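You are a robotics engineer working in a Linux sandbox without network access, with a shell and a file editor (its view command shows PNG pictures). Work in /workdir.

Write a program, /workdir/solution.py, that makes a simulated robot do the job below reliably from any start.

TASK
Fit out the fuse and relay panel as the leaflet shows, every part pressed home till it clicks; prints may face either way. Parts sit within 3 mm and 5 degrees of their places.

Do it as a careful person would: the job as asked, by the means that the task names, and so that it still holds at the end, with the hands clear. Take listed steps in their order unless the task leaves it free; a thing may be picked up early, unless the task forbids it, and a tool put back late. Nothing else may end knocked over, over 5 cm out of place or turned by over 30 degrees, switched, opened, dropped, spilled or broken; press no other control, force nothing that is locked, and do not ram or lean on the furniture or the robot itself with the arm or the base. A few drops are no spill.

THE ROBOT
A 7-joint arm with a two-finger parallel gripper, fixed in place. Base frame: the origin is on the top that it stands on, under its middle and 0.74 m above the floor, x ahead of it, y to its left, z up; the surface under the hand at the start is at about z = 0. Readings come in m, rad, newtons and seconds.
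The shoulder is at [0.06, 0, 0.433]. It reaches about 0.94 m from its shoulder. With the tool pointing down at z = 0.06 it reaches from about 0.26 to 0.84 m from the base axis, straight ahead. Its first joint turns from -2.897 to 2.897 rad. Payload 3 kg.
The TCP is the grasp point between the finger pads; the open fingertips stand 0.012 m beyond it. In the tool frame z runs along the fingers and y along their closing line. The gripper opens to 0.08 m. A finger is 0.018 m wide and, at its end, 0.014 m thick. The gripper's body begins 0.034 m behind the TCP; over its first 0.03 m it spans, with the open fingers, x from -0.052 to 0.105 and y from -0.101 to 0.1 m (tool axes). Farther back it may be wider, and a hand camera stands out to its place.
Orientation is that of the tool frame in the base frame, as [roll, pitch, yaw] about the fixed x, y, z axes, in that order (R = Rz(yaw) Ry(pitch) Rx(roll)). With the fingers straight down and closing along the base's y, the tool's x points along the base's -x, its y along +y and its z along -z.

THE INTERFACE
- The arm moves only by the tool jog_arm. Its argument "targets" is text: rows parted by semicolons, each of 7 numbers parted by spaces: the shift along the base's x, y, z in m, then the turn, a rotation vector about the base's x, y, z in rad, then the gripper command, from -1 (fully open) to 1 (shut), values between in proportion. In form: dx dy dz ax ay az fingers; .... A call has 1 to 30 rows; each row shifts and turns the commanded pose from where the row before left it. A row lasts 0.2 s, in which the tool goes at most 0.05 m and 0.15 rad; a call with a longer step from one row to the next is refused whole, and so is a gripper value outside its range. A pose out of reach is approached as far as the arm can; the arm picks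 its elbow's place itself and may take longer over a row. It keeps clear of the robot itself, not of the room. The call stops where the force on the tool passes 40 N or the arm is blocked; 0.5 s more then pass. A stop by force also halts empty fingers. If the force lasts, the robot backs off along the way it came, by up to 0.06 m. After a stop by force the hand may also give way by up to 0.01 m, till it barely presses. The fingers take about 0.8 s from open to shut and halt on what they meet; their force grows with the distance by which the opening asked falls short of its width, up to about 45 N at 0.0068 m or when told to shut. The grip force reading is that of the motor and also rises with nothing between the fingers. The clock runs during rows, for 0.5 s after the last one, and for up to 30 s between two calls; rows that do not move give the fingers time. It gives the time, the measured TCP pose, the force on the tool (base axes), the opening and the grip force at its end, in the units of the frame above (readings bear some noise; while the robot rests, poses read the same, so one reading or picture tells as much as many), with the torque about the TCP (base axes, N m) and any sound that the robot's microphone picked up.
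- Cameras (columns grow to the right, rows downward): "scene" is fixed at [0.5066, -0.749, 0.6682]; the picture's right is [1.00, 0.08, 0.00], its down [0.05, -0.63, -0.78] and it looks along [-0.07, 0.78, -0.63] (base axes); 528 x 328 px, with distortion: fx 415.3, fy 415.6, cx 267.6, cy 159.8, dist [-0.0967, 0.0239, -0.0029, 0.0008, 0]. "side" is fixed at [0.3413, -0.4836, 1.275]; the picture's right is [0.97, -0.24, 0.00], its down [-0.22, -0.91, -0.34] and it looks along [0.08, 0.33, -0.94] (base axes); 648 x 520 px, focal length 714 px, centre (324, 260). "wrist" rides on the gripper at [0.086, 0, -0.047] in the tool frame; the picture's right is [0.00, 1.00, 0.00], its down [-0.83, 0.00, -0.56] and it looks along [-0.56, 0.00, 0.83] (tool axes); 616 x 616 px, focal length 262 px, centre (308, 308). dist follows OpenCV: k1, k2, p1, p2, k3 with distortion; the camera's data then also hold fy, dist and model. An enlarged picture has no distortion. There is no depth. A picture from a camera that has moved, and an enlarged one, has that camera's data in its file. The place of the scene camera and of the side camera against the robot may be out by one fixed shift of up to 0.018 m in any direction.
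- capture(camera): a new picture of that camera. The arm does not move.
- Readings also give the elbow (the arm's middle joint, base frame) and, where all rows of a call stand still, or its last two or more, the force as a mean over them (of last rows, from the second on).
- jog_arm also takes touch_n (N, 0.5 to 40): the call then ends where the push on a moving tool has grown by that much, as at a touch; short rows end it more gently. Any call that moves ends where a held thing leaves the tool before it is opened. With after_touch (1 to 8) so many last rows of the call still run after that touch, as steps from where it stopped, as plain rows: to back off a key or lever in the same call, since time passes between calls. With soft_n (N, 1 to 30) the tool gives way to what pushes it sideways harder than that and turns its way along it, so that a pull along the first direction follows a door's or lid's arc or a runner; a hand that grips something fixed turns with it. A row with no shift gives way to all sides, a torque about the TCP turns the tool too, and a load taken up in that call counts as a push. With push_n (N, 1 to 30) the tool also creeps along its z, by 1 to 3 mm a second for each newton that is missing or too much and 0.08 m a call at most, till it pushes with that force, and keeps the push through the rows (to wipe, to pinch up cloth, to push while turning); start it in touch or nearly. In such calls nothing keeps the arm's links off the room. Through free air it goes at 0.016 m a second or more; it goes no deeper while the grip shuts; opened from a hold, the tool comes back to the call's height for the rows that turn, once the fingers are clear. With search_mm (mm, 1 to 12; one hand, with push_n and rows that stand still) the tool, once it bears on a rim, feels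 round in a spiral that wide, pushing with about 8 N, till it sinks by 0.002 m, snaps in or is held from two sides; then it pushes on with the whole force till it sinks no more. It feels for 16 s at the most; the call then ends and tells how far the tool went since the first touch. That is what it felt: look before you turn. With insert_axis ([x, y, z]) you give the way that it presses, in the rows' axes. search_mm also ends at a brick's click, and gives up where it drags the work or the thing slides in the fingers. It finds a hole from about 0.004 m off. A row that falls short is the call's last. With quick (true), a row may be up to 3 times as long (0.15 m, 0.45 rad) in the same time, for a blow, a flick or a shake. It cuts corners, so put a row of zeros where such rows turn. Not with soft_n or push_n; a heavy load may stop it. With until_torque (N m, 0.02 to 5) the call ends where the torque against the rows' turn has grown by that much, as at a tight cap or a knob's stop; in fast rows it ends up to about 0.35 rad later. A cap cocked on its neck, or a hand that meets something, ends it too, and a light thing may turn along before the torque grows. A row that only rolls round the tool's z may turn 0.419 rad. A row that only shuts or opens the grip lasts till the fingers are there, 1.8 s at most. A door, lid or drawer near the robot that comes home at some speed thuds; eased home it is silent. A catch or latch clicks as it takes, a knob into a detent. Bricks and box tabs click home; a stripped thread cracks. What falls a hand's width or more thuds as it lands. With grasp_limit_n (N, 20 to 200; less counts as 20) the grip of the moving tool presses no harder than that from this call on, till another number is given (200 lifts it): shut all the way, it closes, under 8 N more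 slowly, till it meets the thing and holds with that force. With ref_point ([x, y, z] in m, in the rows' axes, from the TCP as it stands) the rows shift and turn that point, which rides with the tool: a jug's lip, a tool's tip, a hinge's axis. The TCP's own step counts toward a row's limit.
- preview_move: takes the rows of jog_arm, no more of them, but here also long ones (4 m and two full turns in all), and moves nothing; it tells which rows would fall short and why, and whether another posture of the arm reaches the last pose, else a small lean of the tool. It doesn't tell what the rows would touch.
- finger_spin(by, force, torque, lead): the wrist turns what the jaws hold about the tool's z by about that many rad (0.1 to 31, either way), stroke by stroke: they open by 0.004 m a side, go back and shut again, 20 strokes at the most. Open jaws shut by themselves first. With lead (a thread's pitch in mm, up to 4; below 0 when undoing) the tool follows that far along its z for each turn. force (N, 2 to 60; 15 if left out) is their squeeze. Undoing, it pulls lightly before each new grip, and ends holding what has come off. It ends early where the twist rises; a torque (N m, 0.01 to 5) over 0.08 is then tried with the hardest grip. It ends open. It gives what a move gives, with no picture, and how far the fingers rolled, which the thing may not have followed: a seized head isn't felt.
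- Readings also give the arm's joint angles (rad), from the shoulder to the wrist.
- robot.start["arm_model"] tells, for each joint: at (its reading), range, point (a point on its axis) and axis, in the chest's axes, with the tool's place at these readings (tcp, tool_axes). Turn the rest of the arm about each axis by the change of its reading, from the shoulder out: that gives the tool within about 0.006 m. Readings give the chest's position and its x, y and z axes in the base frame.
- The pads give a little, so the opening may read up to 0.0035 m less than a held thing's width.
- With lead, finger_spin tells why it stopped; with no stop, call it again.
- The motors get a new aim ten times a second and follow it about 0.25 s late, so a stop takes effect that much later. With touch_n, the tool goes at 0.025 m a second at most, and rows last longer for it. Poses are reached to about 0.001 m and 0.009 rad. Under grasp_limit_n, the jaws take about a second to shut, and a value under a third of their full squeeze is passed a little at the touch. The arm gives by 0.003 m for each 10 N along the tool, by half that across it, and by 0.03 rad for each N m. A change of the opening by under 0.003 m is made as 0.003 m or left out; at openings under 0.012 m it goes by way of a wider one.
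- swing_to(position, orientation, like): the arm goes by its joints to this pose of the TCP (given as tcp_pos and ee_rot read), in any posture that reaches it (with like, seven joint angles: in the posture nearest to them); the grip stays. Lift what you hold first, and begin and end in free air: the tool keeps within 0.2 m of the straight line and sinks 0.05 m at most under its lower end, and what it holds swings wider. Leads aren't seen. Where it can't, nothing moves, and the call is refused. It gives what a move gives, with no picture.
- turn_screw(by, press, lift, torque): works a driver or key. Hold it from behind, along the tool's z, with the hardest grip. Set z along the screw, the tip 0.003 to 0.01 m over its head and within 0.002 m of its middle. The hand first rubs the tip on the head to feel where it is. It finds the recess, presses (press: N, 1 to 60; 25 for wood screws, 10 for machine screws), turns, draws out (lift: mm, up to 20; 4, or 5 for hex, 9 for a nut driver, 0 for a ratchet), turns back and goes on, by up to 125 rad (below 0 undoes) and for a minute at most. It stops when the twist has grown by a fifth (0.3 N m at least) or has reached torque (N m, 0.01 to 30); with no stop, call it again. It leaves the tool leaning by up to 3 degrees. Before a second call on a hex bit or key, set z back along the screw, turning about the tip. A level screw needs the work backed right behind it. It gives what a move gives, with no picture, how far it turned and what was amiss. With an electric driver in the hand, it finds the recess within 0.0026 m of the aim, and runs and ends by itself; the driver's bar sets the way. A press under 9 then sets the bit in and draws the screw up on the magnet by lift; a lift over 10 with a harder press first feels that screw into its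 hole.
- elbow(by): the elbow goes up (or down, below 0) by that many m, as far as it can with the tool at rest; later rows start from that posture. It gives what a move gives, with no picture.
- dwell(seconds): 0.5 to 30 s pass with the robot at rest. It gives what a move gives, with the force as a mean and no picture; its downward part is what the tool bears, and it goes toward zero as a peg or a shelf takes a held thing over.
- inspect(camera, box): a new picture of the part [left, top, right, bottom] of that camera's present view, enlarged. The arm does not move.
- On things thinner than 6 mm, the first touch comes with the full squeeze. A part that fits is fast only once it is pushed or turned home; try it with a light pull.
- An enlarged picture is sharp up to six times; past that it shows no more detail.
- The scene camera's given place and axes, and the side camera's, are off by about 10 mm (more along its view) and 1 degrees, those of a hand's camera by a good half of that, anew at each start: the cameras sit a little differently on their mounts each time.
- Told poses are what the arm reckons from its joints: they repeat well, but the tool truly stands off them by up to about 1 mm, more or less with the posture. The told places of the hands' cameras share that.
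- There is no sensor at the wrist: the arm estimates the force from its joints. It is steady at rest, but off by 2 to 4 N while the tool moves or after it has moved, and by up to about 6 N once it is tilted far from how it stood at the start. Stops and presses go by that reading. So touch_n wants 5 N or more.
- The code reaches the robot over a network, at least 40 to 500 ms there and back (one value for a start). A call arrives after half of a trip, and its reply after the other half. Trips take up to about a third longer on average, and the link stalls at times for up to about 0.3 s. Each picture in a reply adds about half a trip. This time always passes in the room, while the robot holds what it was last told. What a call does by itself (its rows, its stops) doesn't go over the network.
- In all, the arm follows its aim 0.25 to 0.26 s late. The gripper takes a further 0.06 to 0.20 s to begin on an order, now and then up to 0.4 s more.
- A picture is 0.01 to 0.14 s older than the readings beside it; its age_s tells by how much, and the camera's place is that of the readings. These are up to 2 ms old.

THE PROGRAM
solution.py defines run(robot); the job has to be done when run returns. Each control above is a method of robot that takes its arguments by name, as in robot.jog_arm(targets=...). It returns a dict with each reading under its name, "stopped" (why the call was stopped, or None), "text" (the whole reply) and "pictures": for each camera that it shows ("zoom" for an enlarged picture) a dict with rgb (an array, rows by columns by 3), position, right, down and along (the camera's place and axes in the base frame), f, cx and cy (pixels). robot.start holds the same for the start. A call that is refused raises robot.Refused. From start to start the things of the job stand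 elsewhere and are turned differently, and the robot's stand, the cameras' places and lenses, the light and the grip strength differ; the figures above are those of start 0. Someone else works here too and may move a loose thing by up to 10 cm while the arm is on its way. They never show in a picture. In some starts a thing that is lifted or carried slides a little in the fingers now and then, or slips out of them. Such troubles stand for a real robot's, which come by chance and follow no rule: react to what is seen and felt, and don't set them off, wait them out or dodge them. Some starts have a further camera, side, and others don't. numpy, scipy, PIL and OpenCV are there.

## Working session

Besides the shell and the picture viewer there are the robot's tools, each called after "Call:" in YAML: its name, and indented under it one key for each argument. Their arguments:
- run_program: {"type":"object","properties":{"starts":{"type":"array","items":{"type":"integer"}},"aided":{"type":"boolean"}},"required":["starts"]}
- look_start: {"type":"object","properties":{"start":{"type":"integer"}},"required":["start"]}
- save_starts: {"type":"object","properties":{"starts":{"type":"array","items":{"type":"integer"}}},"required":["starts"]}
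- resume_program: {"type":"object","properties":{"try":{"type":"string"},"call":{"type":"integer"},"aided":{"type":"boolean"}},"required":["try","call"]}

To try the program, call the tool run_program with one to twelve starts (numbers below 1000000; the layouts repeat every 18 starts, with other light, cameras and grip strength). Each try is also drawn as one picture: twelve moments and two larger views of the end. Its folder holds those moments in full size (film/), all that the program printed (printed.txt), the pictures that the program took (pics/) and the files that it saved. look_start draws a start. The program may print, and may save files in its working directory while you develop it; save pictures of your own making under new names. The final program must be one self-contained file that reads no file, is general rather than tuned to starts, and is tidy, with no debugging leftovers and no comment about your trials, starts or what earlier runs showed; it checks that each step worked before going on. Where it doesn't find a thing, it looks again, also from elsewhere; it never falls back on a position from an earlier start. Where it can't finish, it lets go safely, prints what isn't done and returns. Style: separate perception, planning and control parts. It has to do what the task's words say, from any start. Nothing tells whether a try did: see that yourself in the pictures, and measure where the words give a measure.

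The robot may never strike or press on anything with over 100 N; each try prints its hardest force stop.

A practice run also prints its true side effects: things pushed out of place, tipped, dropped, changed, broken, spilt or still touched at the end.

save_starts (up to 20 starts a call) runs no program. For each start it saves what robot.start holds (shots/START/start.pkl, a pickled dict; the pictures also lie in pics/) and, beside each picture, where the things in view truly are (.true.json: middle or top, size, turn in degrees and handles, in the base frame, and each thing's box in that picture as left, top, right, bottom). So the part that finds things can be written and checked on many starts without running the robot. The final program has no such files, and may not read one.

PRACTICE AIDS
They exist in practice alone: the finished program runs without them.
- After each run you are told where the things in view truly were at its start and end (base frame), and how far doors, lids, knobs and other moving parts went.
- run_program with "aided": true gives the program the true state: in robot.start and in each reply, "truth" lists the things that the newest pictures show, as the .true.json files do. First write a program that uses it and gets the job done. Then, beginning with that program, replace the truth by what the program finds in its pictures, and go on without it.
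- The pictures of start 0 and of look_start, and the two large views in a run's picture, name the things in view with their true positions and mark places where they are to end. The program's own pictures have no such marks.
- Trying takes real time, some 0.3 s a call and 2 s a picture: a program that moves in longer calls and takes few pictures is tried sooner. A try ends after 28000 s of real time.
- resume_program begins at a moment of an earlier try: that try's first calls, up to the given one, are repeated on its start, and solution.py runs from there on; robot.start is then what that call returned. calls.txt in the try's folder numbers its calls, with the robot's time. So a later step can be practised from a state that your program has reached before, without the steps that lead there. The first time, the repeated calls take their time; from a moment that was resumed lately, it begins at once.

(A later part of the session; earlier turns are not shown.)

Call:
run_program:
  starts: [0,1,2,3,4,5,6,7,8,9,10,11]
  aided: true

```text
start 0: the program ran to its end; ended at 69 s after 56 calls; force stops 0; side effects: none; picture: runs/015_start0/film.png
truly, at the start (base frame, m): five amp fuse middle [0.329, 0.08, 0.01], turned -148.0 degrees; ten amp fuse middle [0.342, -0.192, 0.002], turned -68.0 degrees; twenty amp fuse middle [0.421, -0.141, 0.002], turned -166.0 degrees; fifteen amp fuse middle [0.556, -0.157, 0.01], turned 66.0 degrees; seven and a half amp fuse middle [0.325, -0.041, 0.002], turned 162.0 degrees; thirty amp fuse middle [0.346, 0.025, 0.01], turned 56.0 degrees; starter relay middle [0.469, -0.155, 0.01], turned 57.0 degrees; lamp relay middle [0.694, -0.126, 0.01], turned -146.0 degrees; flasher unit middle [0.574, 0.013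, 0.013], turned 63.0 degrees; ignition unit middle [0.719, -0.157, 0.015], turned 36.0 degrees; diode block middle [0.779, -0.089, 0.007], turned -49.0 degrees; test port bung middle [0.554, -0.268, 0.009], turned 1.0 degrees; fuse cover middle [0.406, 0.129, 0.018], turned 121.0 degrees; leaflet middle [0.654, 0.191, 0.133], turned -52.0 degrees; fuse parts board middle [0.354, 0.116, 0.009], turned -56.0 degrees; freeze spray can middle [0.396, 0.537, 0.103], turned -37.0 degrees
truly, at the end (base frame, m): five amp fuse middle [0.329, 0.08, 0.01], turned -148.0 degrees; ten amp fuse middle [0.342, -0.192, 0.002], turned -68.0 degrees; twenty amp fuse middle [0.421, -0.141, 0.002], turned -166.0 degrees; fifteen amp fuse middle [0.556, -0.157, 0.01], turned 66.0 degrees; seven and a half amp fuse middle [0.325, -0.041, 0.002], turned 162.0 degrees; thirty amp fuse middle [0.346, 0.025, 0.01], turned 56.0 degrees; starter relay middle [0.469, -0.155, 0.01], turned 57.0 degrees; lamp relay middle [0.694, -0.126, 0.01], turned -146.0 degrees; flasher unit middle [0.574, 0.013, 0.013], turned 63.0 degrees; ignition unit middle [0.719, -0.157, 0.015], turned 36.0 degrees; diode block middle [0.779, -0.089, 0.007], turned -49.0 degrees; test port bung middle [0.554, -0.268, 0.009], turned 1.0 degrees; fuse cover middle [0.406, 0.129, 0.018], turned 121.0 degrees; relay parts board middle [0.671, -0.238, 0.01], turned -42.0 degrees; fuse parts board middle [0.354, 0.116, 0.009], turned -56.0 degrees; leaflet middle [0.654, 0.191, 0.133], turned -52.0 degrees

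start 1: the program ran to its end; ended at 47 s after 59 calls; force stops 0; side effects: none; picture: runs/015_start1/film.png
truly, at the start (base frame, m): five amp fuse middle [0.084, 0.334, 0.01], turned 122.0 degrees; ten amp fuse middle [0.174, 0.435, 0.002], turned 30.0 degrees; twenty amp fuse middle [0.128, 0.295, 0.01], turned -25.0 degrees; fifteen amp fuse middle [0.091, 0.453, 0.002], turned 32.0 degrees; seven and a half amp fuse middle [0.242, 0.116, 0.002], turned -99.0 degrees; thirty amp fuse middle [0.406, 0.179, 0.002], turned 153.0 degrees; starter relay middle [0.59, 0.304, 0.012], turned 34.0 degrees; lamp relay middle [0.278, 0.399, 0.01], turned 128.0 degrees; flasher unit middle [0.606, 0.405, 0.013], turned 173.0 degrees; ignition unit middle [0.525, 0.416, 0.011], turned 162.0 degrees; diode block middle [0.53, 0.344, 0.007], turned -17.0 degrees; test port bung middle [0.657, 0.328, 0.009], turned 48.0 degrees; fuse cover middle [0.391, 0.448, 0.01], turned -133.0 degrees; freeze spray can middle [-0.1, 0.66, 0.103], turned 8.0 degrees; fuse parts board middle [0.16, 0.3, 0.009], turned 0.0 degrees; leaflet middle [0.403, 0.617, 0.133], turned 0.0 degrees
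truly, at the end (base frame, m): five amp fuse middle [0.084, 0.334, 0.01], turned 122.0 degrees; ten amp fuse middle [0.174, 0.435, 0.002], turned 30.0 degrees; twenty amp fuse middle [0.128, 0.295, 0.01], turned -25.0 degrees; fifteen amp fuse middle [0.091, 0.453, 0.002], turned 32.0 degrees; seven and a half amp fuse middle [0.242, 0.116, 0.002], turned -99.0 degrees; thirty amp fuse middle [0.406, 0.179, 0.002], turned 153.0 degrees; starter relay middle [0.59, 0.304, 0.012], turned 34.0 degrees; lamp relay middle [0.278, 0.399, 0.01], turned 128.0 degrees; flasher unit middle [0.606, 0.405, 0.013], turned 173.0 degrees; ignition unit middle [0.525, 0.416, 0.011], turned 162.0 degrees; diode block middle [0.53, 0.344, 0.007], turned -17.0 degrees; test port bung middle [0.657, 0.328, 0.009], turned 48.0 degrees; fuse cover middle [0.391, 0.448, 0.01], turned -133.0 degrees; relay parts board middle [0.601, 0.21, 0.01], turned 22.0 degrees; leaflet middle [0.403, 0.617, 0.133], turned 0.0 degrees; fuse parts board middle [0.16, 0.3, 0.009], turned 0.0 degrees

start 2: the program ran to its end; ended at 61 s after 61 calls; force stops 0; side effects: none; picture: runs/015_start2/film.png
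truly, at the start (base frame, m): five amp fuse middle [0.499, 0.366, 0.002], turned 66.0 degrees; ten amp fuse middle [0.67, 0.092, 0.002], turned 100.0 degrees; twenty amp fuse middle [0.532, 0.237, 0.002], turned -135.0 degrees; fifteen amp fuse middle [0.756, 0.279, 0.01], turned 37.0 degrees; seven and a half amp fuse middle [0.525, 0.333, 0.002], turned -152.0 degrees; thirty amp fuse middle [0.388, 0.184, 0.002], turned -8.0 degrees; starter relay middle [0.405, -0.11, 0.01], turned -146.0 degrees; lamp relay middle [0.342, 0.146, 0.01], turned 58.0 degrees; flasher unit middle [0.36, 0.048, 0.021], turned -36.0 degrees; ignition unit middle [0.55, 0.273, 0.016], turned 172.0 degrees; diode block middle [0.633, 0.023, 0.007], turned 175.0 degrees; test port bung middle [0.277, -0.091, 0.009], turned 41.0 degrees; fuse cover middle [0.463, 0.185, 0.015], turned 35.0 degrees
truly, at the end (base frame, m): five amp fuse middle [0.499, 0.366, 0.002], turned 66.0 degrees; ten amp fuse middle [0.67, 0.092, 0.002], turned 100.0 degrees; twenty amp fuse middle [0.532, 0.237, 0.002], turned -135.0 degrees; fifteen amp fuse middle [0.756, 0.279, 0.01], turned 37.0 degrees; seven and a half amp fuse middle [0.525, 0.333, 0.002], turned -152.0 degrees; thirty amp fuse middle [0.388, 0.184, 0.002], turned -8.0 degrees; starter relay middle [0.405, -0.11, 0.01], turned -146.0 degrees; lamp relay middle [0.342, 0.146, 0.01], turned 58.0 degrees; flasher unit middle [0.36, 0.048, 0.021], turned -36.0 degrees; ignition unit middle [0.55, 0.273, 0.016], turned 172.0 degrees; diode block middle [0.633, 0.023, 0.007], turned 175.0 degrees; test port bung middle [0.277, -0.091, 0.009], turned 41.0 degrees; fuse cover middle [0.463, 0.185, 0.015], turned 35.0 degrees; fuse parts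 board middle [0.741, 0.327, 0.009], turned -148.0 degrees; relay parts board middle [0.36, 0.007, 0.01], turned -134.0 degrees; leaflet middle [0.707, -0.098, 0.133], turned -135.0 degrees

start 3: the program ran to its end; ended at 69 s after 62 calls; force stops 0; side effects: none; picture: runs/015_start3/film.png
truly, at the start (base frame, m): five amp fuse middle [0.253, 0.255, 0.01], turned 36.0 degrees; ten amp fuse middle [0.341, 0.238, 0.01], turned 48.0 degrees; twenty amp fuse middle [0.563, 0.155, 0.002], turned -30.0 degrees; fifteen amp fuse middle [0.32, 0.391, 0.002], turned -138.0 degrees; seven and a half amp fuse middle [0.435, 0.41, 0.002], turned -129.0 degrees; thirty amp fuse middle [0.413, 0.13, 0.002], turned -28.0 degrees; starter relay middle [0.653, 0.35, 0.01], turned -48.0 degrees; lamp relay middle [0.323, 0.192, 0.01], turned -76.0 degrees; flasher unit middle [0.825, 0.224, 0.013], turned -121.0 degrees; ignition unit middle [0.837, 0.167, 0.011], turned -48.0 degrees; diode block middle [0.443, 0.08, 0.007], turned 164.0 degrees; test port bung middle [0.463, 0.372, 0.009], turned -85.0 degrees; fuse cover middle [0.143, 0.453, 0.01], turned -13.0 degrees; fuse parts board middle [0.196, 0.209, 0.009], turned -4.0 degrees; leaflet middle [0.451, 0.555, 0.133], turned -3.0 degrees
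truly, at the end (base frame, m): five amp fuse middle [0.253, 0.255, 0.01], turned 36.0 degrees; ten amp fuse middle [0.341, 0.238, 0.01], turned 48.0 degrees; twenty amp fuse middle [0.563, 0.155, 0.002], turned -30.0 degrees; fifteen amp fuse middle [0.32, 0.391, 0.002], turned -138.0 degrees; seven and a half amp fuse middle [0.435, 0.41, 0.002], turned -129.0 degrees; thirty amp fuse middle [0.413, 0.13, 0.002], turned -28.0 degrees; starter relay middle [0.653, 0.35, 0.01], turned -48.0 degrees; lamp relay middle [0.323, 0.192, 0.01], turned -76.0 degrees; flasher unit middle [0.825, 0.224, 0.013], turned -121.0 degrees; ignition unit middle [0.837, 0.167, 0.011], turned -48.0 degrees; diode block middle [0.443, 0.08, 0.007], turned 164.0 degrees; test port bung middle [0.463, 0.372, 0.009], turned -85.0 degrees; fuse cover middle [0.143, 0.453, 0.01], turned -13.0 degrees; leaflet middle [0.451, 0.555, 0.133], turned -3.0 degrees; relay parts board middle [0.69, 0.25, 0.01], turned 0.0 degrees; fuse parts board middle [0.196, 0.209, 0.009], turned -4.0 degrees

start 4: the program ran to its end; ended at 73 s after 62 calls; force stops 0; side effects: none; picture: runs/015_start4/film.png
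truly, at the start (base frame, m): five amp fuse middle [0.6, 0.18, 0.002], turned -161.0 degrees; ten amp fuse middle [0.797, -0.11, 0.002], turned 39.0 degrees; twenty amp fuse middle [0.653, 0.088, 0.002], turned 167.0 degrees; fifteen amp fuse middle [0.883, 0.108, 0.002], turned 67.0 degrees; seven and a half amp fuse middle [0.725, -0.104, 0.002], turned 52.0 degrees; thirty amp fuse middle [0.726, 0.121, 0.002], turned -127.0 degrees; starter relay middle [0.278, 0.137, 0.01], turned -67.0 degrees; lamp relay middle [0.542, 0.079, 0.01], turned -72.0 degrees; flasher unit middle [0.193, 0.007, 0.013], turned -77.0 degrees; ignition unit middle [0.655, -0.109, 0.016], turned 8.0 degrees; diode block middle [0.555, 0.112, 0.007], turned -14.0 degrees; test port bung middle [0.231, 0.119, 0.009], turned 50.0 degrees; fuse cover middle [0.87, -0.088, 0.016], turned -80.0 degrees; relay parts board middle [0.31, 0.0, 0.01], turned -180.0 degrees
truly, at the end (base frame, m): five amp fuse middle [0.6, 0.18, 0.002], turned -161.0 degrees; ten amp fuse middle [0.797, -0.11, 0.002], turned 39.0 degrees; twenty amp fuse middle [0.653, 0.088, 0.002], turned 167.0 degrees; fifteen amp fuse middle [0.883, 0.108, 0.002], turned 67.0 degrees; seven and a half amp fuse middle [0.725, -0.104, 0.002], turned 52.0 degrees; thirty amp fuse middle [0.726, 0.121, 0.002], turned -127.0 degrees; starter relay middle [0.278, 0.137, 0.01], turned -67.0 degrees; lamp relay middle [0.542, 0.079, 0.01], turned -72.0 degrees; flasher unit middle [0.193, 0.007, 0.013], turned -77.0 degrees; ignition unit middle [0.655, -0.109, 0.016], turned 8.0 degrees; diode block middle [0.555, 0.112, 0.007], turned -14.0 degrees; test port bung middle [0.231, 0.119, 0.009], turned 50.0 degrees; fuse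 cover middle [0.87, -0.088, 0.016], turned -80.0 degrees; fuse parts board middle [0.79, 0.0, 0.009], turned -180.0 degrees; relay parts board middle [0.31, 0.0, 0.01], turned -180.0 degrees; leaflet middle [0.614, -0.292, 0.133], turned -176.0 degrees

start 5: the program ran to its end; ended at 46 s after 61 calls; force stops 0; side effects: none; picture: runs/015_start5/film.png
truly, at the start (base frame, m): five amp fuse middle [0.417, 0.107, 0.002], turned -93.0 degrees; ten amp fuse middle [0.353, 0.153, 0.002], turned 63.0 degrees; twenty amp fuse middle [0.286, 0.344, 0.002], turned -125.0 degrees; fifteen amp fuse middle [0.211, 0.356, 0.002], turned -163.0 degrees; seven and a half amp fuse middle [0.341, 0.207, 0.01], turned -125.0 degrees; thirty amp fuse middle [0.152, 0.121, 0.002], turned 180.0 degrees; starter relay middle [0.586, 0.24, 0.012], turned 63.0 degrees; lamp relay middle [0.552, 0.365, 0.01], turned -145.0 degrees; flasher unit middle [0.604, 0.133, 0.013], turned 2.0 degrees; ignition unit middle [0.439, 0.149, 0.011], turned -172.0 degrees; diode block middle [0.776, 0.423, 0.007], turned 153.0 degrees; test port bung middle [0.672, 0.356, 0.009], turned -112.0 degrees; fuse cover middle [0.351, 0.022, 0.01], turned 23.0 degrees
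truly, at the end (base frame, m): five amp fuse middle [0.417, 0.107, 0.002], turned -93.0 degrees; ten amp fuse middle [0.353, 0.153, 0.002], turned 63.0 degrees; twenty amp fuse middle [0.286, 0.344, 0.002], turned -125.0 degrees; fifteen amp fuse middle [0.211, 0.356, 0.002], turned -163.0 degrees; seven and a half amp fuse middle [0.341, 0.207, 0.01], turned -125.0 degrees; thirty amp fuse middle [0.152, 0.121, 0.002], turned 180.0 degrees; starter relay middle [0.586, 0.24, 0.012], turned 63.0 degrees; lamp relay middle [0.552, 0.365, 0.01], turned -145.0 degrees; flasher unit middle [0.604, 0.133, 0.013], turned 2.0 degrees; ignition unit middle [0.439, 0.149, 0.011], turned -172.0 degrees; diode block middle [0.776, 0.423, 0.007], turned 153.0 degrees; test port bung middle [0.672, 0.356, 0.009], turned -112.0 degrees; fuse cover middle [0.351, 0.022, 0.01], turned 23.0 degrees; relay parts board middle [0.69, 0.25, 0.01], turned 0.0 degrees; leaflet middle [0.323, 0.516, 0.133], turned -5.0 degrees; fuse parts board middle [0.21, 0.25, 0.009], turned 0.0 degrees

start 6: the program ran to its end; ended at 46 s after 56 calls; force stops 0; side effects: none; picture: runs/015_start6/film.png
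truly, at the start (base frame, m): five amp fuse middle [0.346, 0.255, 0.002], turned 12.0 degrees; ten amp fuse middle [0.3, -0.001, 0.002], turned -56.0 degrees; twenty amp fuse middle [0.392, 0.182, 0.002], turned 159.0 degrees; fifteen amp fuse middle [0.488, 0.11, 0.002], turned 7.0 degrees; seven and a half amp fuse middle [0.432, 0.042, 0.006], turned 142.0 degrees; thirty amp fuse middle [0.365, -0.09, 0.002], turned 78.0 degrees; starter relay middle [0.744, -0.341, 0.01], turned -68.0 degrees; lamp relay middle [0.569, -0.188, 0.013], turned 83.0 degrees; flasher unit middle [0.551, -0.254, 0.013], turned -126.0 degrees; ignition unit middle [0.679, -0.078, 0.011], turned -138.0 degrees; diode block middle [0.551, -0.381, 0.007], turned 161.0 degrees; test port bung middle [0.651, -0.391, 0.009], turned 31.0 degrees; fuse cover middle [0.578, 0.004, 0.015], turned 144.0 degrees; leaflet middle [0.632, 0.201, 0.133], turned -47.0 degrees; fuse parts board middle [0.325, 0.099, 0.009], turned -45.0 degrees; relay parts board middle [0.665, -0.24, 0.01], turned -45.0 degrees
truly, at the end (base frame, m): five amp fuse middle [0.346, 0.255, 0.002], turned 12.0 degrees; ten amp fuse middle [0.3, -0.001, 0.002], turned -56.0 degrees; twenty amp fuse middle [0.392, 0.182, 0.002], turned 159.0 degrees; fifteen amp fuse middle [0.488, 0.11, 0.002], turned 7.0 degrees; seven and a half amp fuse middle [0.432, 0.042, 0.006], turned 142.0 degrees; thirty amp fuse middle [0.365, -0.09, 0.002], turned 78.0 degrees; starter relay middle [0.744, -0.341, 0.01], turned -68.0 degrees; lamp relay middle [0.569, -0.188, 0.013], turned 83.0 degrees; flasher unit middle [0.551, -0.254, 0.013], turned -126.0 degrees; ignition unit middle [0.679, -0.078, 0.011], turned -138.0 degrees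; diode block middle [0.551, -0.381, 0.007], turned 161.0 degrees; test port bung middle [0.651, -0.391, 0.009], turned 31.0 degrees; fuse cover middle [0.578, 0.004, 0.015], turned 144.0 degrees; relay parts board middle [0.665, -0.24, 0.01], turned -45.0 degrees; leaflet middle [0.632, 0.201, 0.133], turned -47.0 degrees; fuse parts board middle [0.325, 0.099, 0.009], turned -45.0 degrees

start 7: the program ran to its end; ended at 52 s after 61 calls; force stops 0; side effects: none; picture: runs/015_start7/film.png
truly, at the start (base frame, m): five amp fuse middle [0.526, 0.414, 0.002], turned -141.0 degrees; ten amp fuse middle [0.433, 0.178, 0.002], turned 3.0 degrees; twenty amp fuse middle [0.148, 0.227, 0.002], turned 147.0 degrees; fifteen amp fuse middle [0.382, 0.093, 0.002], turned -152.0 degrees; seven and a half amp fuse middle [0.31, 0.286, 0.01], turned 37.0 degrees; thirty amp fuse middle [0.234, 0.462, 0.002], turned -136.0 degrees; starter relay middle [0.704, 0.115, 0.014], turned -176.0 degrees; lamp relay middle [0.574, 0.415, 0.01], turned -177.0 degrees; flasher unit middle [0.75, 0.419, 0.013], turned 97.0 degrees; ignition unit middle [0.744, 0.343, 0.023], turned -98.0 degrees; diode block middle [0.858, 0.237, 0.013], turned 66.0 degrees; test port bung middle [0.814, 0.364, 0.009], turned -122.0 degrees; fuse cover middle [0.386, 0.467, 0.01], turned 173.0 degrees; fuse parts board middle [0.271, 0.302, 0.009], turned 1.0 degrees; leaflet middle [0.451, 0.618, 0.133], turned 0.0 degrees; freeze spray can middle [0.0, 0.66, 0.103], turned 8.0 degrees
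truly, at the end (base frame, m): five amp fuse middle [0.526, 0.414, 0.002], turned -141.0 degrees; ten amp fuse middle [0.433, 0.178, 0.002], turned 3.0 degrees; twenty amp fuse middle [0.148, 0.227, 0.002], turned 147.0 degrees; fifteen amp fuse middle [0.382, 0.093, 0.002], turned -152.0 degrees; seven and a half amp fuse middle [0.31, 0.286, 0.01], turned 37.0 degrees; thirty amp fuse middle [0.234, 0.462, 0.002], turned -136.0 degrees; starter relay middle [0.704, 0.115, 0.014], turned -176.0 degrees; lamp relay middle [0.574, 0.415, 0.01], turned -177.0 degrees; flasher unit middle [0.75, 0.419, 0.013], turned 97.0 degrees; ignition unit middle [0.744, 0.343, 0.023], turned -98.0 degrees; diode block middle [0.858, 0.237, 0.013], turned 66.0 degrees; test port bung middle [0.814, 0.364, 0.009], turned -122.0 degrees; fuse cover middle [0.386, 0.467, 0.01], turned 173.0 degrees; relay parts board middle [0.762, 0.221, 0.01], turned 31.0 degrees; fuse parts board middle [0.271, 0.302, 0.009], turned 1.0 degrees; leaflet middle [0.451, 0.618, 0.133], turned 0.0 degrees

start 8: the program ran to its end; ended at 68 s after 66 calls; force stops 0; side effects: none; picture: runs/015_start8/film.png
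truly, at the start (base frame, m): five amp fuse middle [0.248, -0.046, 0.002], turned 94.0 degrees; ten amp fuse middle [0.158, -0.337, 0.002], turned -160.0 degrees; twenty amp fuse middle [0.067, -0.267, 0.002], turned -65.0 degrees; fifteen amp fuse middle [0.129, -0.416, 0.002], turned -116.0 degrees; seven and a half amp fuse middle [0.37, -0.279, 0.002], turned -19.0 degrees; thirty amp fuse middle [0.116, -0.319, 0.002], turned 104.0 degrees; starter relay middle [0.371, -0.718, 0.01], turned -127.0 degrees; lamp relay middle [0.177, -0.541, 0.015], turned -172.0 degrees; flasher unit middle [0.258, -0.687, 0.017], turned -22.0 degrees; ignition unit middle [0.244, -0.794, 0.011], turned 80.0 degrees; diode block middle [0.168, -0.738, 0.007], turned 117.0 degrees; test port bung middle [0.169, -0.489, 0.009], turned 118.0 degrees; fuse cover middle [0.421, -0.137, 0.01], turned 118.0 degrees; leaflet middle [0.54, -0.449, 0.133], turned -90.0 degrees; fuse parts board middle [0.25, -0.16, 0.009], turned -90.0 degrees; relay parts board middle [0.145, -0.637, 0.01], turned -55.0 degrees
truly, at the end (base frame, m): five amp fuse middle [0.248, -0.046, 0.002], turned 94.0 degrees; ten amp fuse middle [0.158, -0.337, 0.002], turned -160.0 degrees; twenty amp fuse middle [0.067, -0.267, 0.002], turned -65.0 degrees; fifteen amp fuse middle [0.129, -0.416, 0.002], turned -116.0 degrees; seven and a half amp fuse middle [0.37, -0.279, 0.002], turned -19.0 degrees; thirty amp fuse middle [0.116, -0.319, 0.002], turned 104.0 degrees; starter relay middle [0.371, -0.718, 0.01], turned -127.0 degrees; lamp relay middle [0.177, -0.541, 0.015], turned -172.0 degrees; flasher unit middle [0.258, -0.687, 0.017], turned -22.0 degrees; ignition unit middle [0.244, -0.794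, 0.011], turned 80.0 degrees; diode block middle [0.168, -0.738, 0.007], turned 117.0 degrees; test port bung middle [0.169, -0.489, 0.009], turned 118.0 degrees; fuse cover middle [0.421, -0.137, 0.01], turned 118.0 degrees; leaflet middle [0.54, -0.449, 0.133], turned -90.0 degrees; relay parts board middle [0.145, -0.637, 0.01], turned -55.0 degrees; fuse parts board middle [0.25, -0.16, 0.009], turned -90.0 degrees

start 9: the program ran to its end; ended at 72 s after 59 calls; force stops 0; side effects: none; picture: runs/015_start9/film.png
truly, at the start (base frame, m): five amp fuse middle [0.422, -0.004, 0.002], turned -57.0 degrees; ten amp fuse middle [0.315, -0.155, 0.002], turned 98.0 degrees; twenty amp fuse middle [0.42, -0.246, 0.002], turned -71.0 degrees; fifteen amp fuse middle [0.293, -0.076, 0.002], turned 143.0 degrees; seven and a half amp fuse middle [0.463, 0.031, 0.002], turned 38.0 degrees; thirty amp fuse middle [0.533, -0.036, 0.01], turned 21.0 degrees; starter relay middle [0.732, -0.307, 0.018], turned 69.0 degrees; lamp relay middle [0.518, -0.234, 0.01], turned -147.0 degrees; flasher unit middle [0.762, -0.262, 0.017], turned 119.0 degrees; ignition unit middle [0.45, -0.189, 0.015], turned 176.0 degrees; diode block middle [0.598, -0.1, 0.01], turned 128.0 degrees; test port bung middle [0.636, -0.449, 0.009], turned -64.0 degrees; fuse cover middle [0.296, 0.201, 0.016], turned 107.0 degrees; leaflet middle [0.636, 0.103, 0.133], turned -54.0 degrees; fuse parts board middle [0.324, 0.073, 0.009], turned -45.0 degrees; freeze spray can middle [0.396, 0.467, 0.103], turned -37.0 degrees
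truly, at the end (base frame, m): five amp fuse middle [0.422, -0.004, 0.002], turned -57.0 degrees; ten amp fuse middle [0.315, -0.155, 0.002], turned 98.0 degrees; twenty amp fuse middle [0.42, -0.246, 0.002], turned -71.0 degrees; fifteen amp fuse middle [0.293, -0.076, 0.002], turned 143.0 degrees; seven and a half amp fuse middle [0.463, 0.031, 0.002], turned 38.0 degrees; thirty amp fuse middle [0.533, -0.036, 0.01], turned 21.0 degrees; starter relay middle [0.732, -0.307, 0.018], turned 69.0 degrees; lamp relay middle [0.518, -0.234, 0.01], turned -147.0 degrees; flasher unit middle [0.762, -0.262, 0.017], turned 119.0 degrees; ignition unit middle [0.45, -0.189, 0.015], turned 176.0 degrees; diode block middle [0.598, -0.1, 0.01], turned 128.0 degrees; test port bung middle [0.636, -0.449, 0.009], turned -64.0 degrees; fuse cover middle [0.296, 0.201, 0.016], turned 107.0 degrees; leaflet middle [0.636, 0.103, 0.133], turned -54.0 degrees; relay parts board middle [0.706, -0.341, 0.01], turned -34.0 degrees; fuse parts board middle [0.324, 0.073, 0.009], turned -45.0 degrees

start 10: the program ran to its end; ended at 45 s after 58 calls; force stops 0; side effects: none; picture: runs/015_start10/film.png
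truly, at the start (base frame, m): five amp fuse middle [0.536, 0.254, 0.002], turned -152.0 degrees; ten amp fuse middle [0.393, 0.333, 0.01], turned -79.0 degrees; twenty amp fuse middle [0.246, 0.301, 0.01], turned -157.0 degrees; fifteen amp fuse middle [0.304, 0.372, 0.002], turned -147.0 degrees; seven and a half amp fuse middle [0.294, 0.316, 0.01], turned -37.0 degrees; thirty amp fuse middle [0.47, 0.4, 0.006], turned 88.0 degrees; starter relay middle [0.684, 0.285, 0.01], turned 38.0 degrees; lamp relay middle [0.82, 0.181, 0.018], turned -142.0 degrees; flasher unit middle [0.882, 0.161, 0.021], turned -36.0 degrees; ignition unit middle [0.464, 0.209, 0.011], turned 75.0 degrees; diode block middle [0.74, 0.384, 0.007], turned -111.0 degrees; test port bung middle [0.564, 0.444, 0.009], turned 75.0 degrees; fuse cover middle [0.59, 0.164, 0.01], turned -127.0 degrees; fuse parts board middle [0.318, 0.272, 0.009], turned 0.0 degrees
truly, at the end (base frame, m): five amp fuse middle [0.536, 0.254, 0.002], turned -152.0 degrees; ten amp fuse middle [0.393, 0.333, 0.01], turned -79.0 degrees; twenty amp fuse middle [0.246, 0.301, 0.01], turned -157.0 degrees; fifteen amp fuse middle [0.304, 0.372, 0.002], turned -147.0 degrees; seven and a half amp fuse middle [0.294, 0.316, 0.01], turned -37.0 degrees; thirty amp fuse middle [0.47, 0.4, 0.006], turned 88.0 degrees; starter relay middle [0.684, 0.285, 0.01], turned 38.0 degrees; lamp relay middle [0.82, 0.181, 0.018], turned -142.0 degrees; flasher unit middle [0.882, 0.161, 0.021], turned -36.0 degrees; ignition unit middle [0.464, 0.209, 0.011], turned 75.0 degrees; diode block middle [0.74, 0.384, 0.007], turned -111.0 degrees; test port bung middle [0.564, 0.444, 0.009], turned 75.0 degrees; fuse cover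 middle [0.59, 0.164, 0.01], turned -127.0 degrees; relay parts board middle [0.795, 0.211, 0.01], turned 5.0 degrees; leaflet middle [0.55, 0.603, 0.133], turned 6.0 degrees; fuse parts board middle [0.318, 0.272, 0.009], turned 0.0 degrees

start 11: the program ran to its end; ended at 61 s after 63 calls; force stops 0; side effects: none; picture: runs/015_start11/film.png
truly, at the start (base frame, m): five amp fuse middle [0.593, 0.395, 0.002], turned -62.0 degrees; ten amp fuse middle [0.286, 0.174, 0.002], turned -103.0 degrees; twenty amp fuse middle [0.408, 0.386, 0.002], turned -16.0 degrees; fifteen amp fuse middle [0.158, 0.323, 0.01], turned -63.0 degrees; seven and a half amp fuse middle [0.583, 0.13, 0.002], turned 127.0 degrees; thirty amp fuse middle [0.547, 0.4, 0.002], turned -88.0 degrees; starter relay middle [0.607, 0.361, 0.012], turned 28.0 degrees; lamp relay middle [0.522, 0.136, 0.01], turned -37.0 degrees; flasher unit middle [0.818, 0.274, 0.013], turned 119.0 degrees; ignition unit middle [0.666, 0.119, 0.011], turned -124.0 degrees; diode block middle [0.668, 0.005, 0.007], turned -29.0 degrees; test port bung middle [0.683, 0.348, 0.009], turned 14.0 degrees; fuse cover middle [0.224, 0.403, 0.015], turned 153.0 degrees; relay parts board middle [0.712, 0.238, 0.01], turned 0.0 degrees; fuse parts board middle [0.232, 0.309, 0.009], turned -8.0 degrees
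truly, at the end (base frame, m): five amp fuse middle [0.593, 0.395, 0.002], turned -62.0 degrees; ten amp fuse middle [0.286, 0.174, 0.002], turned -103.0 degrees; twenty amp fuse middle [0.408, 0.386, 0.002], turned -16.0 degrees; fifteen amp fuse middle [0.158, 0.323, 0.01], turned -63.0 degrees; seven and a half amp fuse middle [0.583, 0.13, 0.002], turned 127.0 degrees; thirty amp fuse middle [0.547, 0.4, 0.002], turned -88.0 degrees; starter relay middle [0.607, 0.361, 0.012], turned 28.0 degrees; lamp relay middle [0.522, 0.136, 0.01], turned -37.0 degrees; flasher unit middle [0.818, 0.274, 0.013], turned 119.0 degrees; ignition unit middle [0.666, 0.119, 0.011], turned -124.0 degrees; diode block middle [0.668, 0.005, 0.007], turned -29.0 degrees; test port bung middle [0.683, 0.348, 0.009], turned 14.0 degrees; fuse cover middle [0.224, 0.403, 0.015], turned 153.0 degrees; relay parts board middle [0.712, 0.238, 0.01], turned 0.0 degrees; leaflet middle [0.527, 0.552, 0.133], turned 5.0 degrees; fuse parts board middle [0.232, 0.309, 0.009], turned -8.0 degrees
```

Call:
run_program:
  starts: [12,13,14,15,16,17]
  aided: true

```text
start 12: the program ran to its end; ended at 56 s after 64 calls; force stops 0; side effects: none; picture: runs/016_start12/film.png
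truly, at the start (base frame, m): five amp fuse middle [0.198, -0.29, 0.002], turned 30.0 degrees; ten amp fuse middle [0.47, -0.134, 0.002], turned 54.0 degrees; twenty amp fuse middle [0.416, -0.357, 0.002], turned 177.0 degrees; fifteen amp fuse middle [0.2, -0.202, 0.002], turned -78.0 degrees; seven and a half amp fuse middle [0.41, -0.097, 0.002], turned -78.0 degrees; thirty amp fuse middle [0.439, -0.268, 0.002], turned -117.0 degrees; starter relay middle [0.363, -0.685, 0.018], turned 81.0 degrees; lamp relay middle [0.27, -0.541, 0.01], turned 66.0 degrees; flasher unit middle [0.17, -0.386, 0.013], turned -59.0 degrees; ignition unit middle [0.225, -0.417, 0.011], turned 77.0 degrees; diode block middle [0.44, -0.654, 0.007], turned 27.0 degrees; test port bung middle [0.165, -0.706, 0.009], turned 41.0 degrees; fuse cover middle [0.31, -0.04, 0.015], turned -134.0 degrees; freeze spray can middle [0.66, 0.1, 0.103], turned -82.0 degrees; fuse parts board middle [0.3, -0.16, 0.009], turned -90.0 degrees; leaflet middle [0.601, -0.412, 0.133], turned -95.0 degrees
truly, at the end (base frame, m): five amp fuse middle [0.198, -0.29, 0.002], turned 30.0 degrees; ten amp fuse middle [0.47, -0.134, 0.002], turned 54.0 degrees; twenty amp fuse middle [0.416, -0.357, 0.002], turned 177.0 degrees; fifteen amp fuse middle [0.2, -0.202, 0.002], turned -78.0 degrees; seven and a half amp fuse middle [0.41, -0.097, 0.002], turned -78.0 degrees; thirty amp fuse middle [0.439, -0.268, 0.002], turned -117.0 degrees; starter relay middle [0.363, -0.685, 0.018], turned 81.0 degrees; lamp relay middle [0.27, -0.541, 0.01], turned 66.0 degrees; flasher unit middle [0.17, -0.386, 0.013], turned -59.0 degrees; ignition unit middle [0.225, -0.417, 0.011], turned 77.0 degrees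; diode block middle [0.44, -0.654, 0.007], turned 27.0 degrees; test port bung middle [0.165, -0.706, 0.009], turned 41.0 degrees; fuse cover middle [0.31, -0.04, 0.015], turned -134.0 degrees; relay parts board middle [0.309, -0.657, 0.01], turned -105.0 degrees; leaflet middle [0.601, -0.412, 0.133], turned -95.0 degrees; fuse parts board middle [0.3, -0.16, 0.009], turned -90.0 degrees

start 13: the program ran to its end; ended at 41 s after 56 calls; force stops 0; side effects: none; picture: runs/016_start13/film.png
truly, at the start (base frame, m): five amp fuse middle [0.279, 0.217, 0.002], turned 81.0 degrees; ten amp fuse middle [0.313, 0.164, 0.002], turned -161.0 degrees; twenty amp fuse middle [0.393, 0.149, 0.002], turned -112.0 degrees; fifteen amp fuse middle [0.334, 0.215, 0.002], turned -32.0 degrees; seven and a half amp fuse middle [0.112, 0.523, 0.002], turned 96.0 degrees; thirty amp fuse middle [0.425, 0.225, 0.002], turned -40.0 degrees; starter relay middle [0.758, 0.376, 0.014], turned -159.0 degrees; lamp relay middle [0.731, 0.181, 0.01], turned -139.0 degrees; flasher unit middle [0.639, 0.159, 0.013], turned 14.0 degrees; ignition unit middle [0.576, 0.445, 0.015], turned 51.0 degrees; diode block middle [0.527, 0.323, 0.007], turned 42.0 degrees; test port bung middle [0.456, 0.156, 0.009], turned 9.0 degrees; fuse cover middle [0.341, 0.456, 0.01], turned 29.0 degrees; fuse parts board middle [0.16, 0.3, 0.009], turned 0.0 degrees; leaflet middle [0.399, 0.614, 0.133], turned 1.0 degrees; freeze spray can middle [-0.1, 0.66, 0.103], turned 8.0 degrees
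truly, at the end (base frame, m): five amp fuse middle [0.279, 0.217, 0.002], turned 81.0 degrees; ten amp fuse middle [0.313, 0.164, 0.002], turned -161.0 degrees; twenty amp fuse middle [0.393, 0.149, 0.002], turned -112.0 degrees; fifteen amp fuse middle [0.334, 0.215, 0.002], turned -32.0 degrees; seven and a half amp fuse middle [0.112, 0.523, 0.002], turned 96.0 degrees; thirty amp fuse middle [0.425, 0.225, 0.002], turned -40.0 degrees; starter relay middle [0.758, 0.376, 0.014], turned -159.0 degrees; lamp relay middle [0.731, 0.181, 0.01], turned -139.0 degrees; flasher unit middle [0.639, 0.159, 0.013], turned 14.0 degrees; ignition unit middle [0.576, 0.445, 0.015], turned 51.0 degrees; diode block middle [0.527, 0.323, 0.007], turned 42.0 degrees; test port bung middle [0.456, 0.156, 0.009], turned 9.0 degrees; fuse cover middle [0.341, 0.456, 0.01], turned 29.0 degrees; leaflet middle [0.399, 0.614, 0.133], turned 1.0 degrees; fuse parts board middle [0.16, 0.3, 0.009], turned 0.0 degrees; relay parts board middle [0.661, 0.364, 0.01], turned 12.0 degrees

start 14: the program ran to its end; ended at 65 s after 61 calls; force stops 0; side effects: none; picture: runs/016_start14/film.png
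truly, at the start (base frame, m): five amp fuse middle [0.285, -0.185, 0.01], turned 16.0 degrees; ten amp fuse middle [0.221, -0.071, 0.01], turned -123.0 degrees; twenty amp fuse middle [0.397, -0.53, 0.002], turned 13.0 degrees; fifteen amp fuse middle [0.189, -0.398, 0.002], turned -89.0 degrees; seven and a half amp fuse middle [0.163, -0.432, 0.002], turned -175.0 degrees; thirty amp fuse middle [0.256, -0.262, 0.002], turned -83.0 degrees; starter relay middle [0.309, -0.632, 0.018], turned 167.0 degrees; lamp relay middle [0.327, -0.275, 0.014], turned -53.0 degrees; flasher unit middle [0.388, -0.591, 0.013], turned 149.0 degrees; ignition unit middle [0.132, -0.707, 0.011], turned -150.0 degrees; diode block middle [0.442, -0.645, 0.007], turned 112.0 degrees; test port bung middle [0.241, -0.699, 0.017], turned 4.0 degrees; fuse cover middle [0.131, -0.311, 0.01], turned 169.0 degrees; fuse parts board middle [0.214, -0.137, 0.009], turned -66.0 degrees; leaflet middle [0.553, -0.374, 0.133], turned -86.0 degrees; relay parts board middle [0.25, -0.64, 0.01], turned -90.0 degrees
truly, at the end (base frame, m): five amp fuse middle [0.285, -0.185, 0.01], turned 16.0 degrees; ten amp fuse middle [0.221, -0.071, 0.01], turned -123.0 degrees; twenty amp fuse middle [0.397, -0.53, 0.002], turned 13.0 degrees; fifteen amp fuse middle [0.189, -0.398, 0.002], turned -89.0 degrees; seven and a half amp fuse middle [0.163, -0.432, 0.002], turned -175.0 degrees; thirty amp fuse middle [0.256, -0.262, 0.002], turned -83.0 degrees; starter relay middle [0.309, -0.632, 0.018], turned 167.0 degrees; lamp relay middle [0.327, -0.275, 0.014], turned -53.0 degrees; flasher unit middle [0.388, -0.591, 0.013], turned 149.0 degrees; ignition unit middle [0.132, -0.707, 0.011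], turned -150.0 degrees; diode block middle [0.442, -0.645, 0.007], turned 112.0 degrees; test port bung middle [0.241, -0.699, 0.017], turned 4.0 degrees; fuse cover middle [0.131, -0.311, 0.01], turned 169.0 degrees; relay parts board middle [0.25, -0.64, 0.01], turned -90.0 degrees; leaflet middle [0.553, -0.374, 0.133], turned -86.0 degrees; fuse parts board middle [0.214, -0.137, 0.009], turned -66.0 degrees

start 15: the program ran to its end; ended at 64 s after 63 calls; force stops 0; side effects: none; picture: runs/016_start15/film.png
truly, at the start (base frame, m): five amp fuse middle [0.632, 0.588, 0.01], turned -161.0 degrees; ten amp fuse middle [0.789, 0.365, 0.002], turned -70.0 degrees; twenty amp fuse middle [0.322, 0.332, 0.002], turned -103.0 degrees; fifteen amp fuse middle [0.7, 0.394, 0.002], turned 169.0 degrees; seven and a half amp fuse middle [0.373, 0.407, 0.002], turned 2.0 degrees; thirty amp fuse middle [0.634, 0.455, 0.002], turned -170.0 degrees; starter relay middle [0.439, 0.166, 0.015], turned -16.0 degrees; lamp relay middle [0.407, 0.128, 0.01], turned 18.0 degrees; flasher unit middle [0.306, 0.124, 0.018], turned -47.0 degrees; ignition unit middle [0.225, 0.28, 0.016], turned -45.0 degrees; diode block middle [0.375, 0.32, 0.007], turned -159.0 degrees; test port bung middle [0.591, 0.271, 0.008], turned 49.0 degrees; fuse cover middle [0.58, 0.516, 0.018], turned -156.0 degrees; leaflet middle [0.624, 0.032, 0.133], turned -133.0 degrees; relay parts board middle [0.24, 0.176, 0.01], turned -137.0 degrees
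truly, at the end (base frame, m): five amp fuse middle [0.632, 0.588, 0.01], turned -161.0 degrees; ten amp fuse middle [0.789, 0.365, 0.002], turned -70.0 degrees; twenty amp fuse middle [0.322, 0.332, 0.002], turned -103.0 degrees; fifteen amp fuse middle [0.7, 0.394, 0.002], turned 169.0 degrees; seven and a half amp fuse middle [0.373, 0.407, 0.002], turned 2.0 degrees; thirty amp fuse middle [0.634, 0.455, 0.002], turned -170.0 degrees; starter relay middle [0.439, 0.166, 0.015], turned -16.0 degrees; lamp relay middle [0.407, 0.128, 0.01], turned 18.0 degrees; flasher unit middle [0.306, 0.124, 0.018], turned -47.0 degrees; ignition unit middle [0.225, 0.28, 0.016], turned -45.0 degrees; diode block middle [0.375, 0.32, 0.007], turned -159.0 degrees; test port bung middle [0.591, 0.271, 0.008], turned 49.0 degrees; fuse cover middle [0.58, 0.516, 0.018], turned -156.0 degrees; fuse parts board middle [0.561, 0.557, 0.009], turned -156.0 degrees; relay parts board middle [0.24, 0.176, 0.01], turned -137.0 degrees; leaflet middle [0.624, 0.032, 0.133], turned -133.0 degrees

start 16: the program ran to its end; ended at 58 s after 63 calls; force stops 0; side effects: none; picture: runs/016_start16/film.png
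truly, at the start (base frame, m): five amp fuse middle [0.437, 0.051, 0.002], turned -26.0 degrees; ten amp fuse middle [0.309, 0.111, 0.002], turned -158.0 degrees; twenty amp fuse middle [0.574, 0.033, 0.002], turned -20.0 degrees; fifteen amp fuse middle [0.286, 0.21, 0.01], turned -2.0 degrees; seven and a half amp fuse middle [0.203, 0.155, 0.002], turned 110.0 degrees; thirty amp fuse middle [0.264, 0.295, 0.01], turned -132.0 degrees; starter relay middle [0.781, 0.273, 0.01], turned -107.0 degrees; lamp relay middle [0.872, 0.199, 0.01], turned 87.0 degrees; flasher unit middle [0.864, 0.247, 0.013], turned 6.0 degrees; ignition unit middle [0.647, 0.278, 0.011], turned 139.0 degrees; diode block middle [0.645, -0.007, 0.007], turned -86.0 degrees; test port bung middle [0.493, 0.019, 0.009], turned 14.0 degrees; fuse cover middle [0.218, 0.391, 0.015], turned 69.0 degrees; fuse parts board middle [0.252, 0.266, 0.009], turned -6.0 degrees; leaflet middle [0.634, 0.445, 0.133], turned 0.0 degrees
truly, at the end (base frame, m): five amp fuse middle [0.437, 0.051, 0.002], turned -26.0 degrees; ten amp fuse middle [0.309, 0.111, 0.002], turned -158.0 degrees; twenty amp fuse middle [0.574, 0.033, 0.002], turned -20.0 degrees; fifteen amp fuse middle [0.286, 0.21, 0.01], turned -2.0 degrees; seven and a half amp fuse middle [0.203, 0.155, 0.002], turned 110.0 degrees; thirty amp fuse middle [0.264, 0.295, 0.01], turned -132.0 degrees; starter relay middle [0.781, 0.273, 0.01], turned -107.0 degrees; lamp relay middle [0.872, 0.199, 0.01], turned 87.0 degrees; flasher unit middle [0.864, 0.247, 0.013], turned 6.0 degrees; ignition unit middle [0.647, 0.278, 0.011], turned 139.0 degrees; diode block middle [0.645, -0.007, 0.007], turned -86.0 degrees; test port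 bung middle [0.493, 0.019, 0.009], turned 14.0 degrees; fuse cover middle [0.218, 0.391, 0.015], turned 69.0 degrees; relay parts board middle [0.74, 0.15, 0.01], turned 0.0 degrees; leaflet middle [0.634, 0.445, 0.133], turned 0.0 degrees; fuse parts board middle [0.252, 0.266, 0.009], turned -6.0 degrees

start 17: the program ran to its end; ended at 68 s after 60 calls; force stops 0; side effects: none; picture: runs/016_start17/film.png
truly, at the start (base frame, m): five amp fuse middle [0.083, 0.374, 0.002], turned -76.0 degrees; ten amp fuse middle [0.296, 0.171, 0.002], turned -166.0 degrees; twenty amp fuse middle [0.407, 0.4, 0.002], turned 114.0 degrees; fifteen amp fuse middle [0.249, 0.193, 0.002], turned -149.0 degrees; seven and a half amp fuse middle [0.298, 0.198, 0.002], turned 81.0 degrees; thirty amp fuse middle [-0.019, 0.257, 0.002], turned -8.0 degrees; starter relay middle [0.441, 0.202, 0.012], turned -32.0 degrees; lamp relay middle [0.728, 0.264, 0.01], turned -38.0 degrees; flasher unit middle [0.374, 0.175, 0.013], turned -59.0 degrees; ignition unit middle [0.57, 0.117, 0.011], turned -36.0 degrees; diode block middle [0.365, 0.012, 0.007], turned -83.0 degrees; test port bung middle [0.658, 0.142, 0.009], turned -31.0 degrees; fuse cover middle [0.206, 0.375, 0.014], turned 74.0 degrees; leaflet middle [0.368, 0.56, 0.133], turned -1.0 degrees; fuse parts board middle [0.11, 0.25, 0.009], turned 0.0 degrees
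truly, at the end (base frame, m): five amp fuse middle [0.083, 0.374, 0.002], turned -76.0 degrees; ten amp fuse middle [0.296, 0.171, 0.002], turned -166.0 degrees; twenty amp fuse middle [0.407, 0.4, 0.002], turned 114.0 degrees; fifteen amp fuse middle [0.249, 0.193, 0.002], turned -149.0 degrees; seven and a half amp fuse middle [0.298, 0.198, 0.002], turned 81.0 degrees; thirty amp fuse middle [-0.019, 0.257, 0.002], turned -8.0 degrees; starter relay middle [0.441, 0.202, 0.012], turned -32.0 degrees; lamp relay middle [0.728, 0.264, 0.01], turned -38.0 degrees; flasher unit middle [0.374, 0.175, 0.013], turned -59.0 degrees; ignition unit middle [0.57, 0.117, 0.011], turned -36.0 degrees; diode block middle [0.365, 0.012, 0.007], turned -83.0 degrees; test port bung middle [0.658, 0.142, 0.009], turned -31.0 degrees; fuse cover middle [0.206, 0.375, 0.014], turned 74.0 degrees; relay parts board middle [0.59, 0.25, 0.01], turned 0.0 degrees; leaflet middle [0.368, 0.56, 0.133], turned -1.0 degrees; fuse parts board middle [0.11, 0.25, 0.009], turned 0.0 degrees
```

```bash
cd /workdir; for i in $(seq 0 17); do echo "== $i"; cat runs/01[56]_start$i/log.txt; done; nproc; hostname; free -g; ls -la runs/015_start0; df -h /workdir | tail -1
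```

```text
== 0
[   0    1] start 2 vm
[ 162   10] done 4.5779319027737e-05 6 6 249460
== 1
[   0    1] start 2 vm
[ 139   10] done 6.957250309479375e-05 6 6 251952
== 2
[   0    1] start 2 vm
[ 159   10] done 7.028437389508145e-05 6 6 250088
== 3
[   0    1] start 2 vm
[ 136    9] done 4.615328932478721e-05 6 6 249644
== 4
[   0    1] start 2 vm
[ 163   10] done 5.502278261504047e-05 6 6 247532
== 5
[   0    1] start 2 vm
[ 120   10] done 4.266472268120857e-05 6 6 248344
== 6
[   0    1] start 2 vm
[ 131    9] done 3.882484654515612e-05 6 6 248656
== 7
[   0    1] start 2 vm
[ 126    9] done 4.180987389761802e-05 6 6 248660
== 8
[   0    1] start 2 vm
[  98    4] travel trouble the arm refused a swing: it found no way there; nothing moved
[ 106    4] travel trouble there is no clear way
[ 138   10] done 6.377989929429787e-05 6 6 251064
== 9
[   0    1] start 2 vm
[ 149    9] done 6.036575950370846e-05 6 6 248556
== 10
[   0    1] start 2 vm
[ 130   10] done 5.7037834255591546e-05 6 6 239876
== 11
[   0    1] start 2 vm
[ 146   10] done 4.384029113941672e-05 6 6 248496
== 12
[   0    1] start 2 vm
[ 100    9] done 4.216686705800228e-05 6 6 249932
== 13
[   0    1] start 2 vm
[  95    9] done 4.1048373713767876e-05 6 6 248244
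== 14
[   0    1] start 2 vm
[ 115    9] done 6.816822145633033e-05 6 6 249148
== 15
[   0    1] start 2 vm
[ 115    9] done 4.296882728327974e-05 6 6 250668
== 16
[   0    1] start 2 vm
[ 111    9] done 7.460269501126162e-05 6 6 249292
== 17
[   0    0] start 2 vm
[ 112    8] done 5.02857121838108e-05 6 6 250864
2
               total        used        free      shared  buff/cache   available
Mem:               3           0           2           0           0           3
Swap:              0           0           0
total 24128
drwxr-xr-x  4 agent agent     4096 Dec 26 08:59 .
drwxr-xr-x 50 agent agent     4096 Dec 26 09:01 ..
-rw-r--r--  1 agent agent     1010 Jan  1  1970 calls.txt
drwxr-xr-x  2 agent agent     4096 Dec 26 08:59 film
-rw-r--r--  1 agent agent  1497129 Jan  1  1970 film.png
-rw-r--r--  1 agent agent       71 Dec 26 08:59 log.txt
drwxr-xr-x  2 agent agent     4096 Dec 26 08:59 pics
-rw-r--r--  1 agent agent        0 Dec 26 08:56 printed.txt
-rw-r--r--  1 agent agent    66357 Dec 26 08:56 solution.py
-rw-r--r--  1 agent agent 23110674 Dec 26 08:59 survey.pkl
/dev/vda        252G  3.8G   78G   5% /bash: hostname: command not found
```

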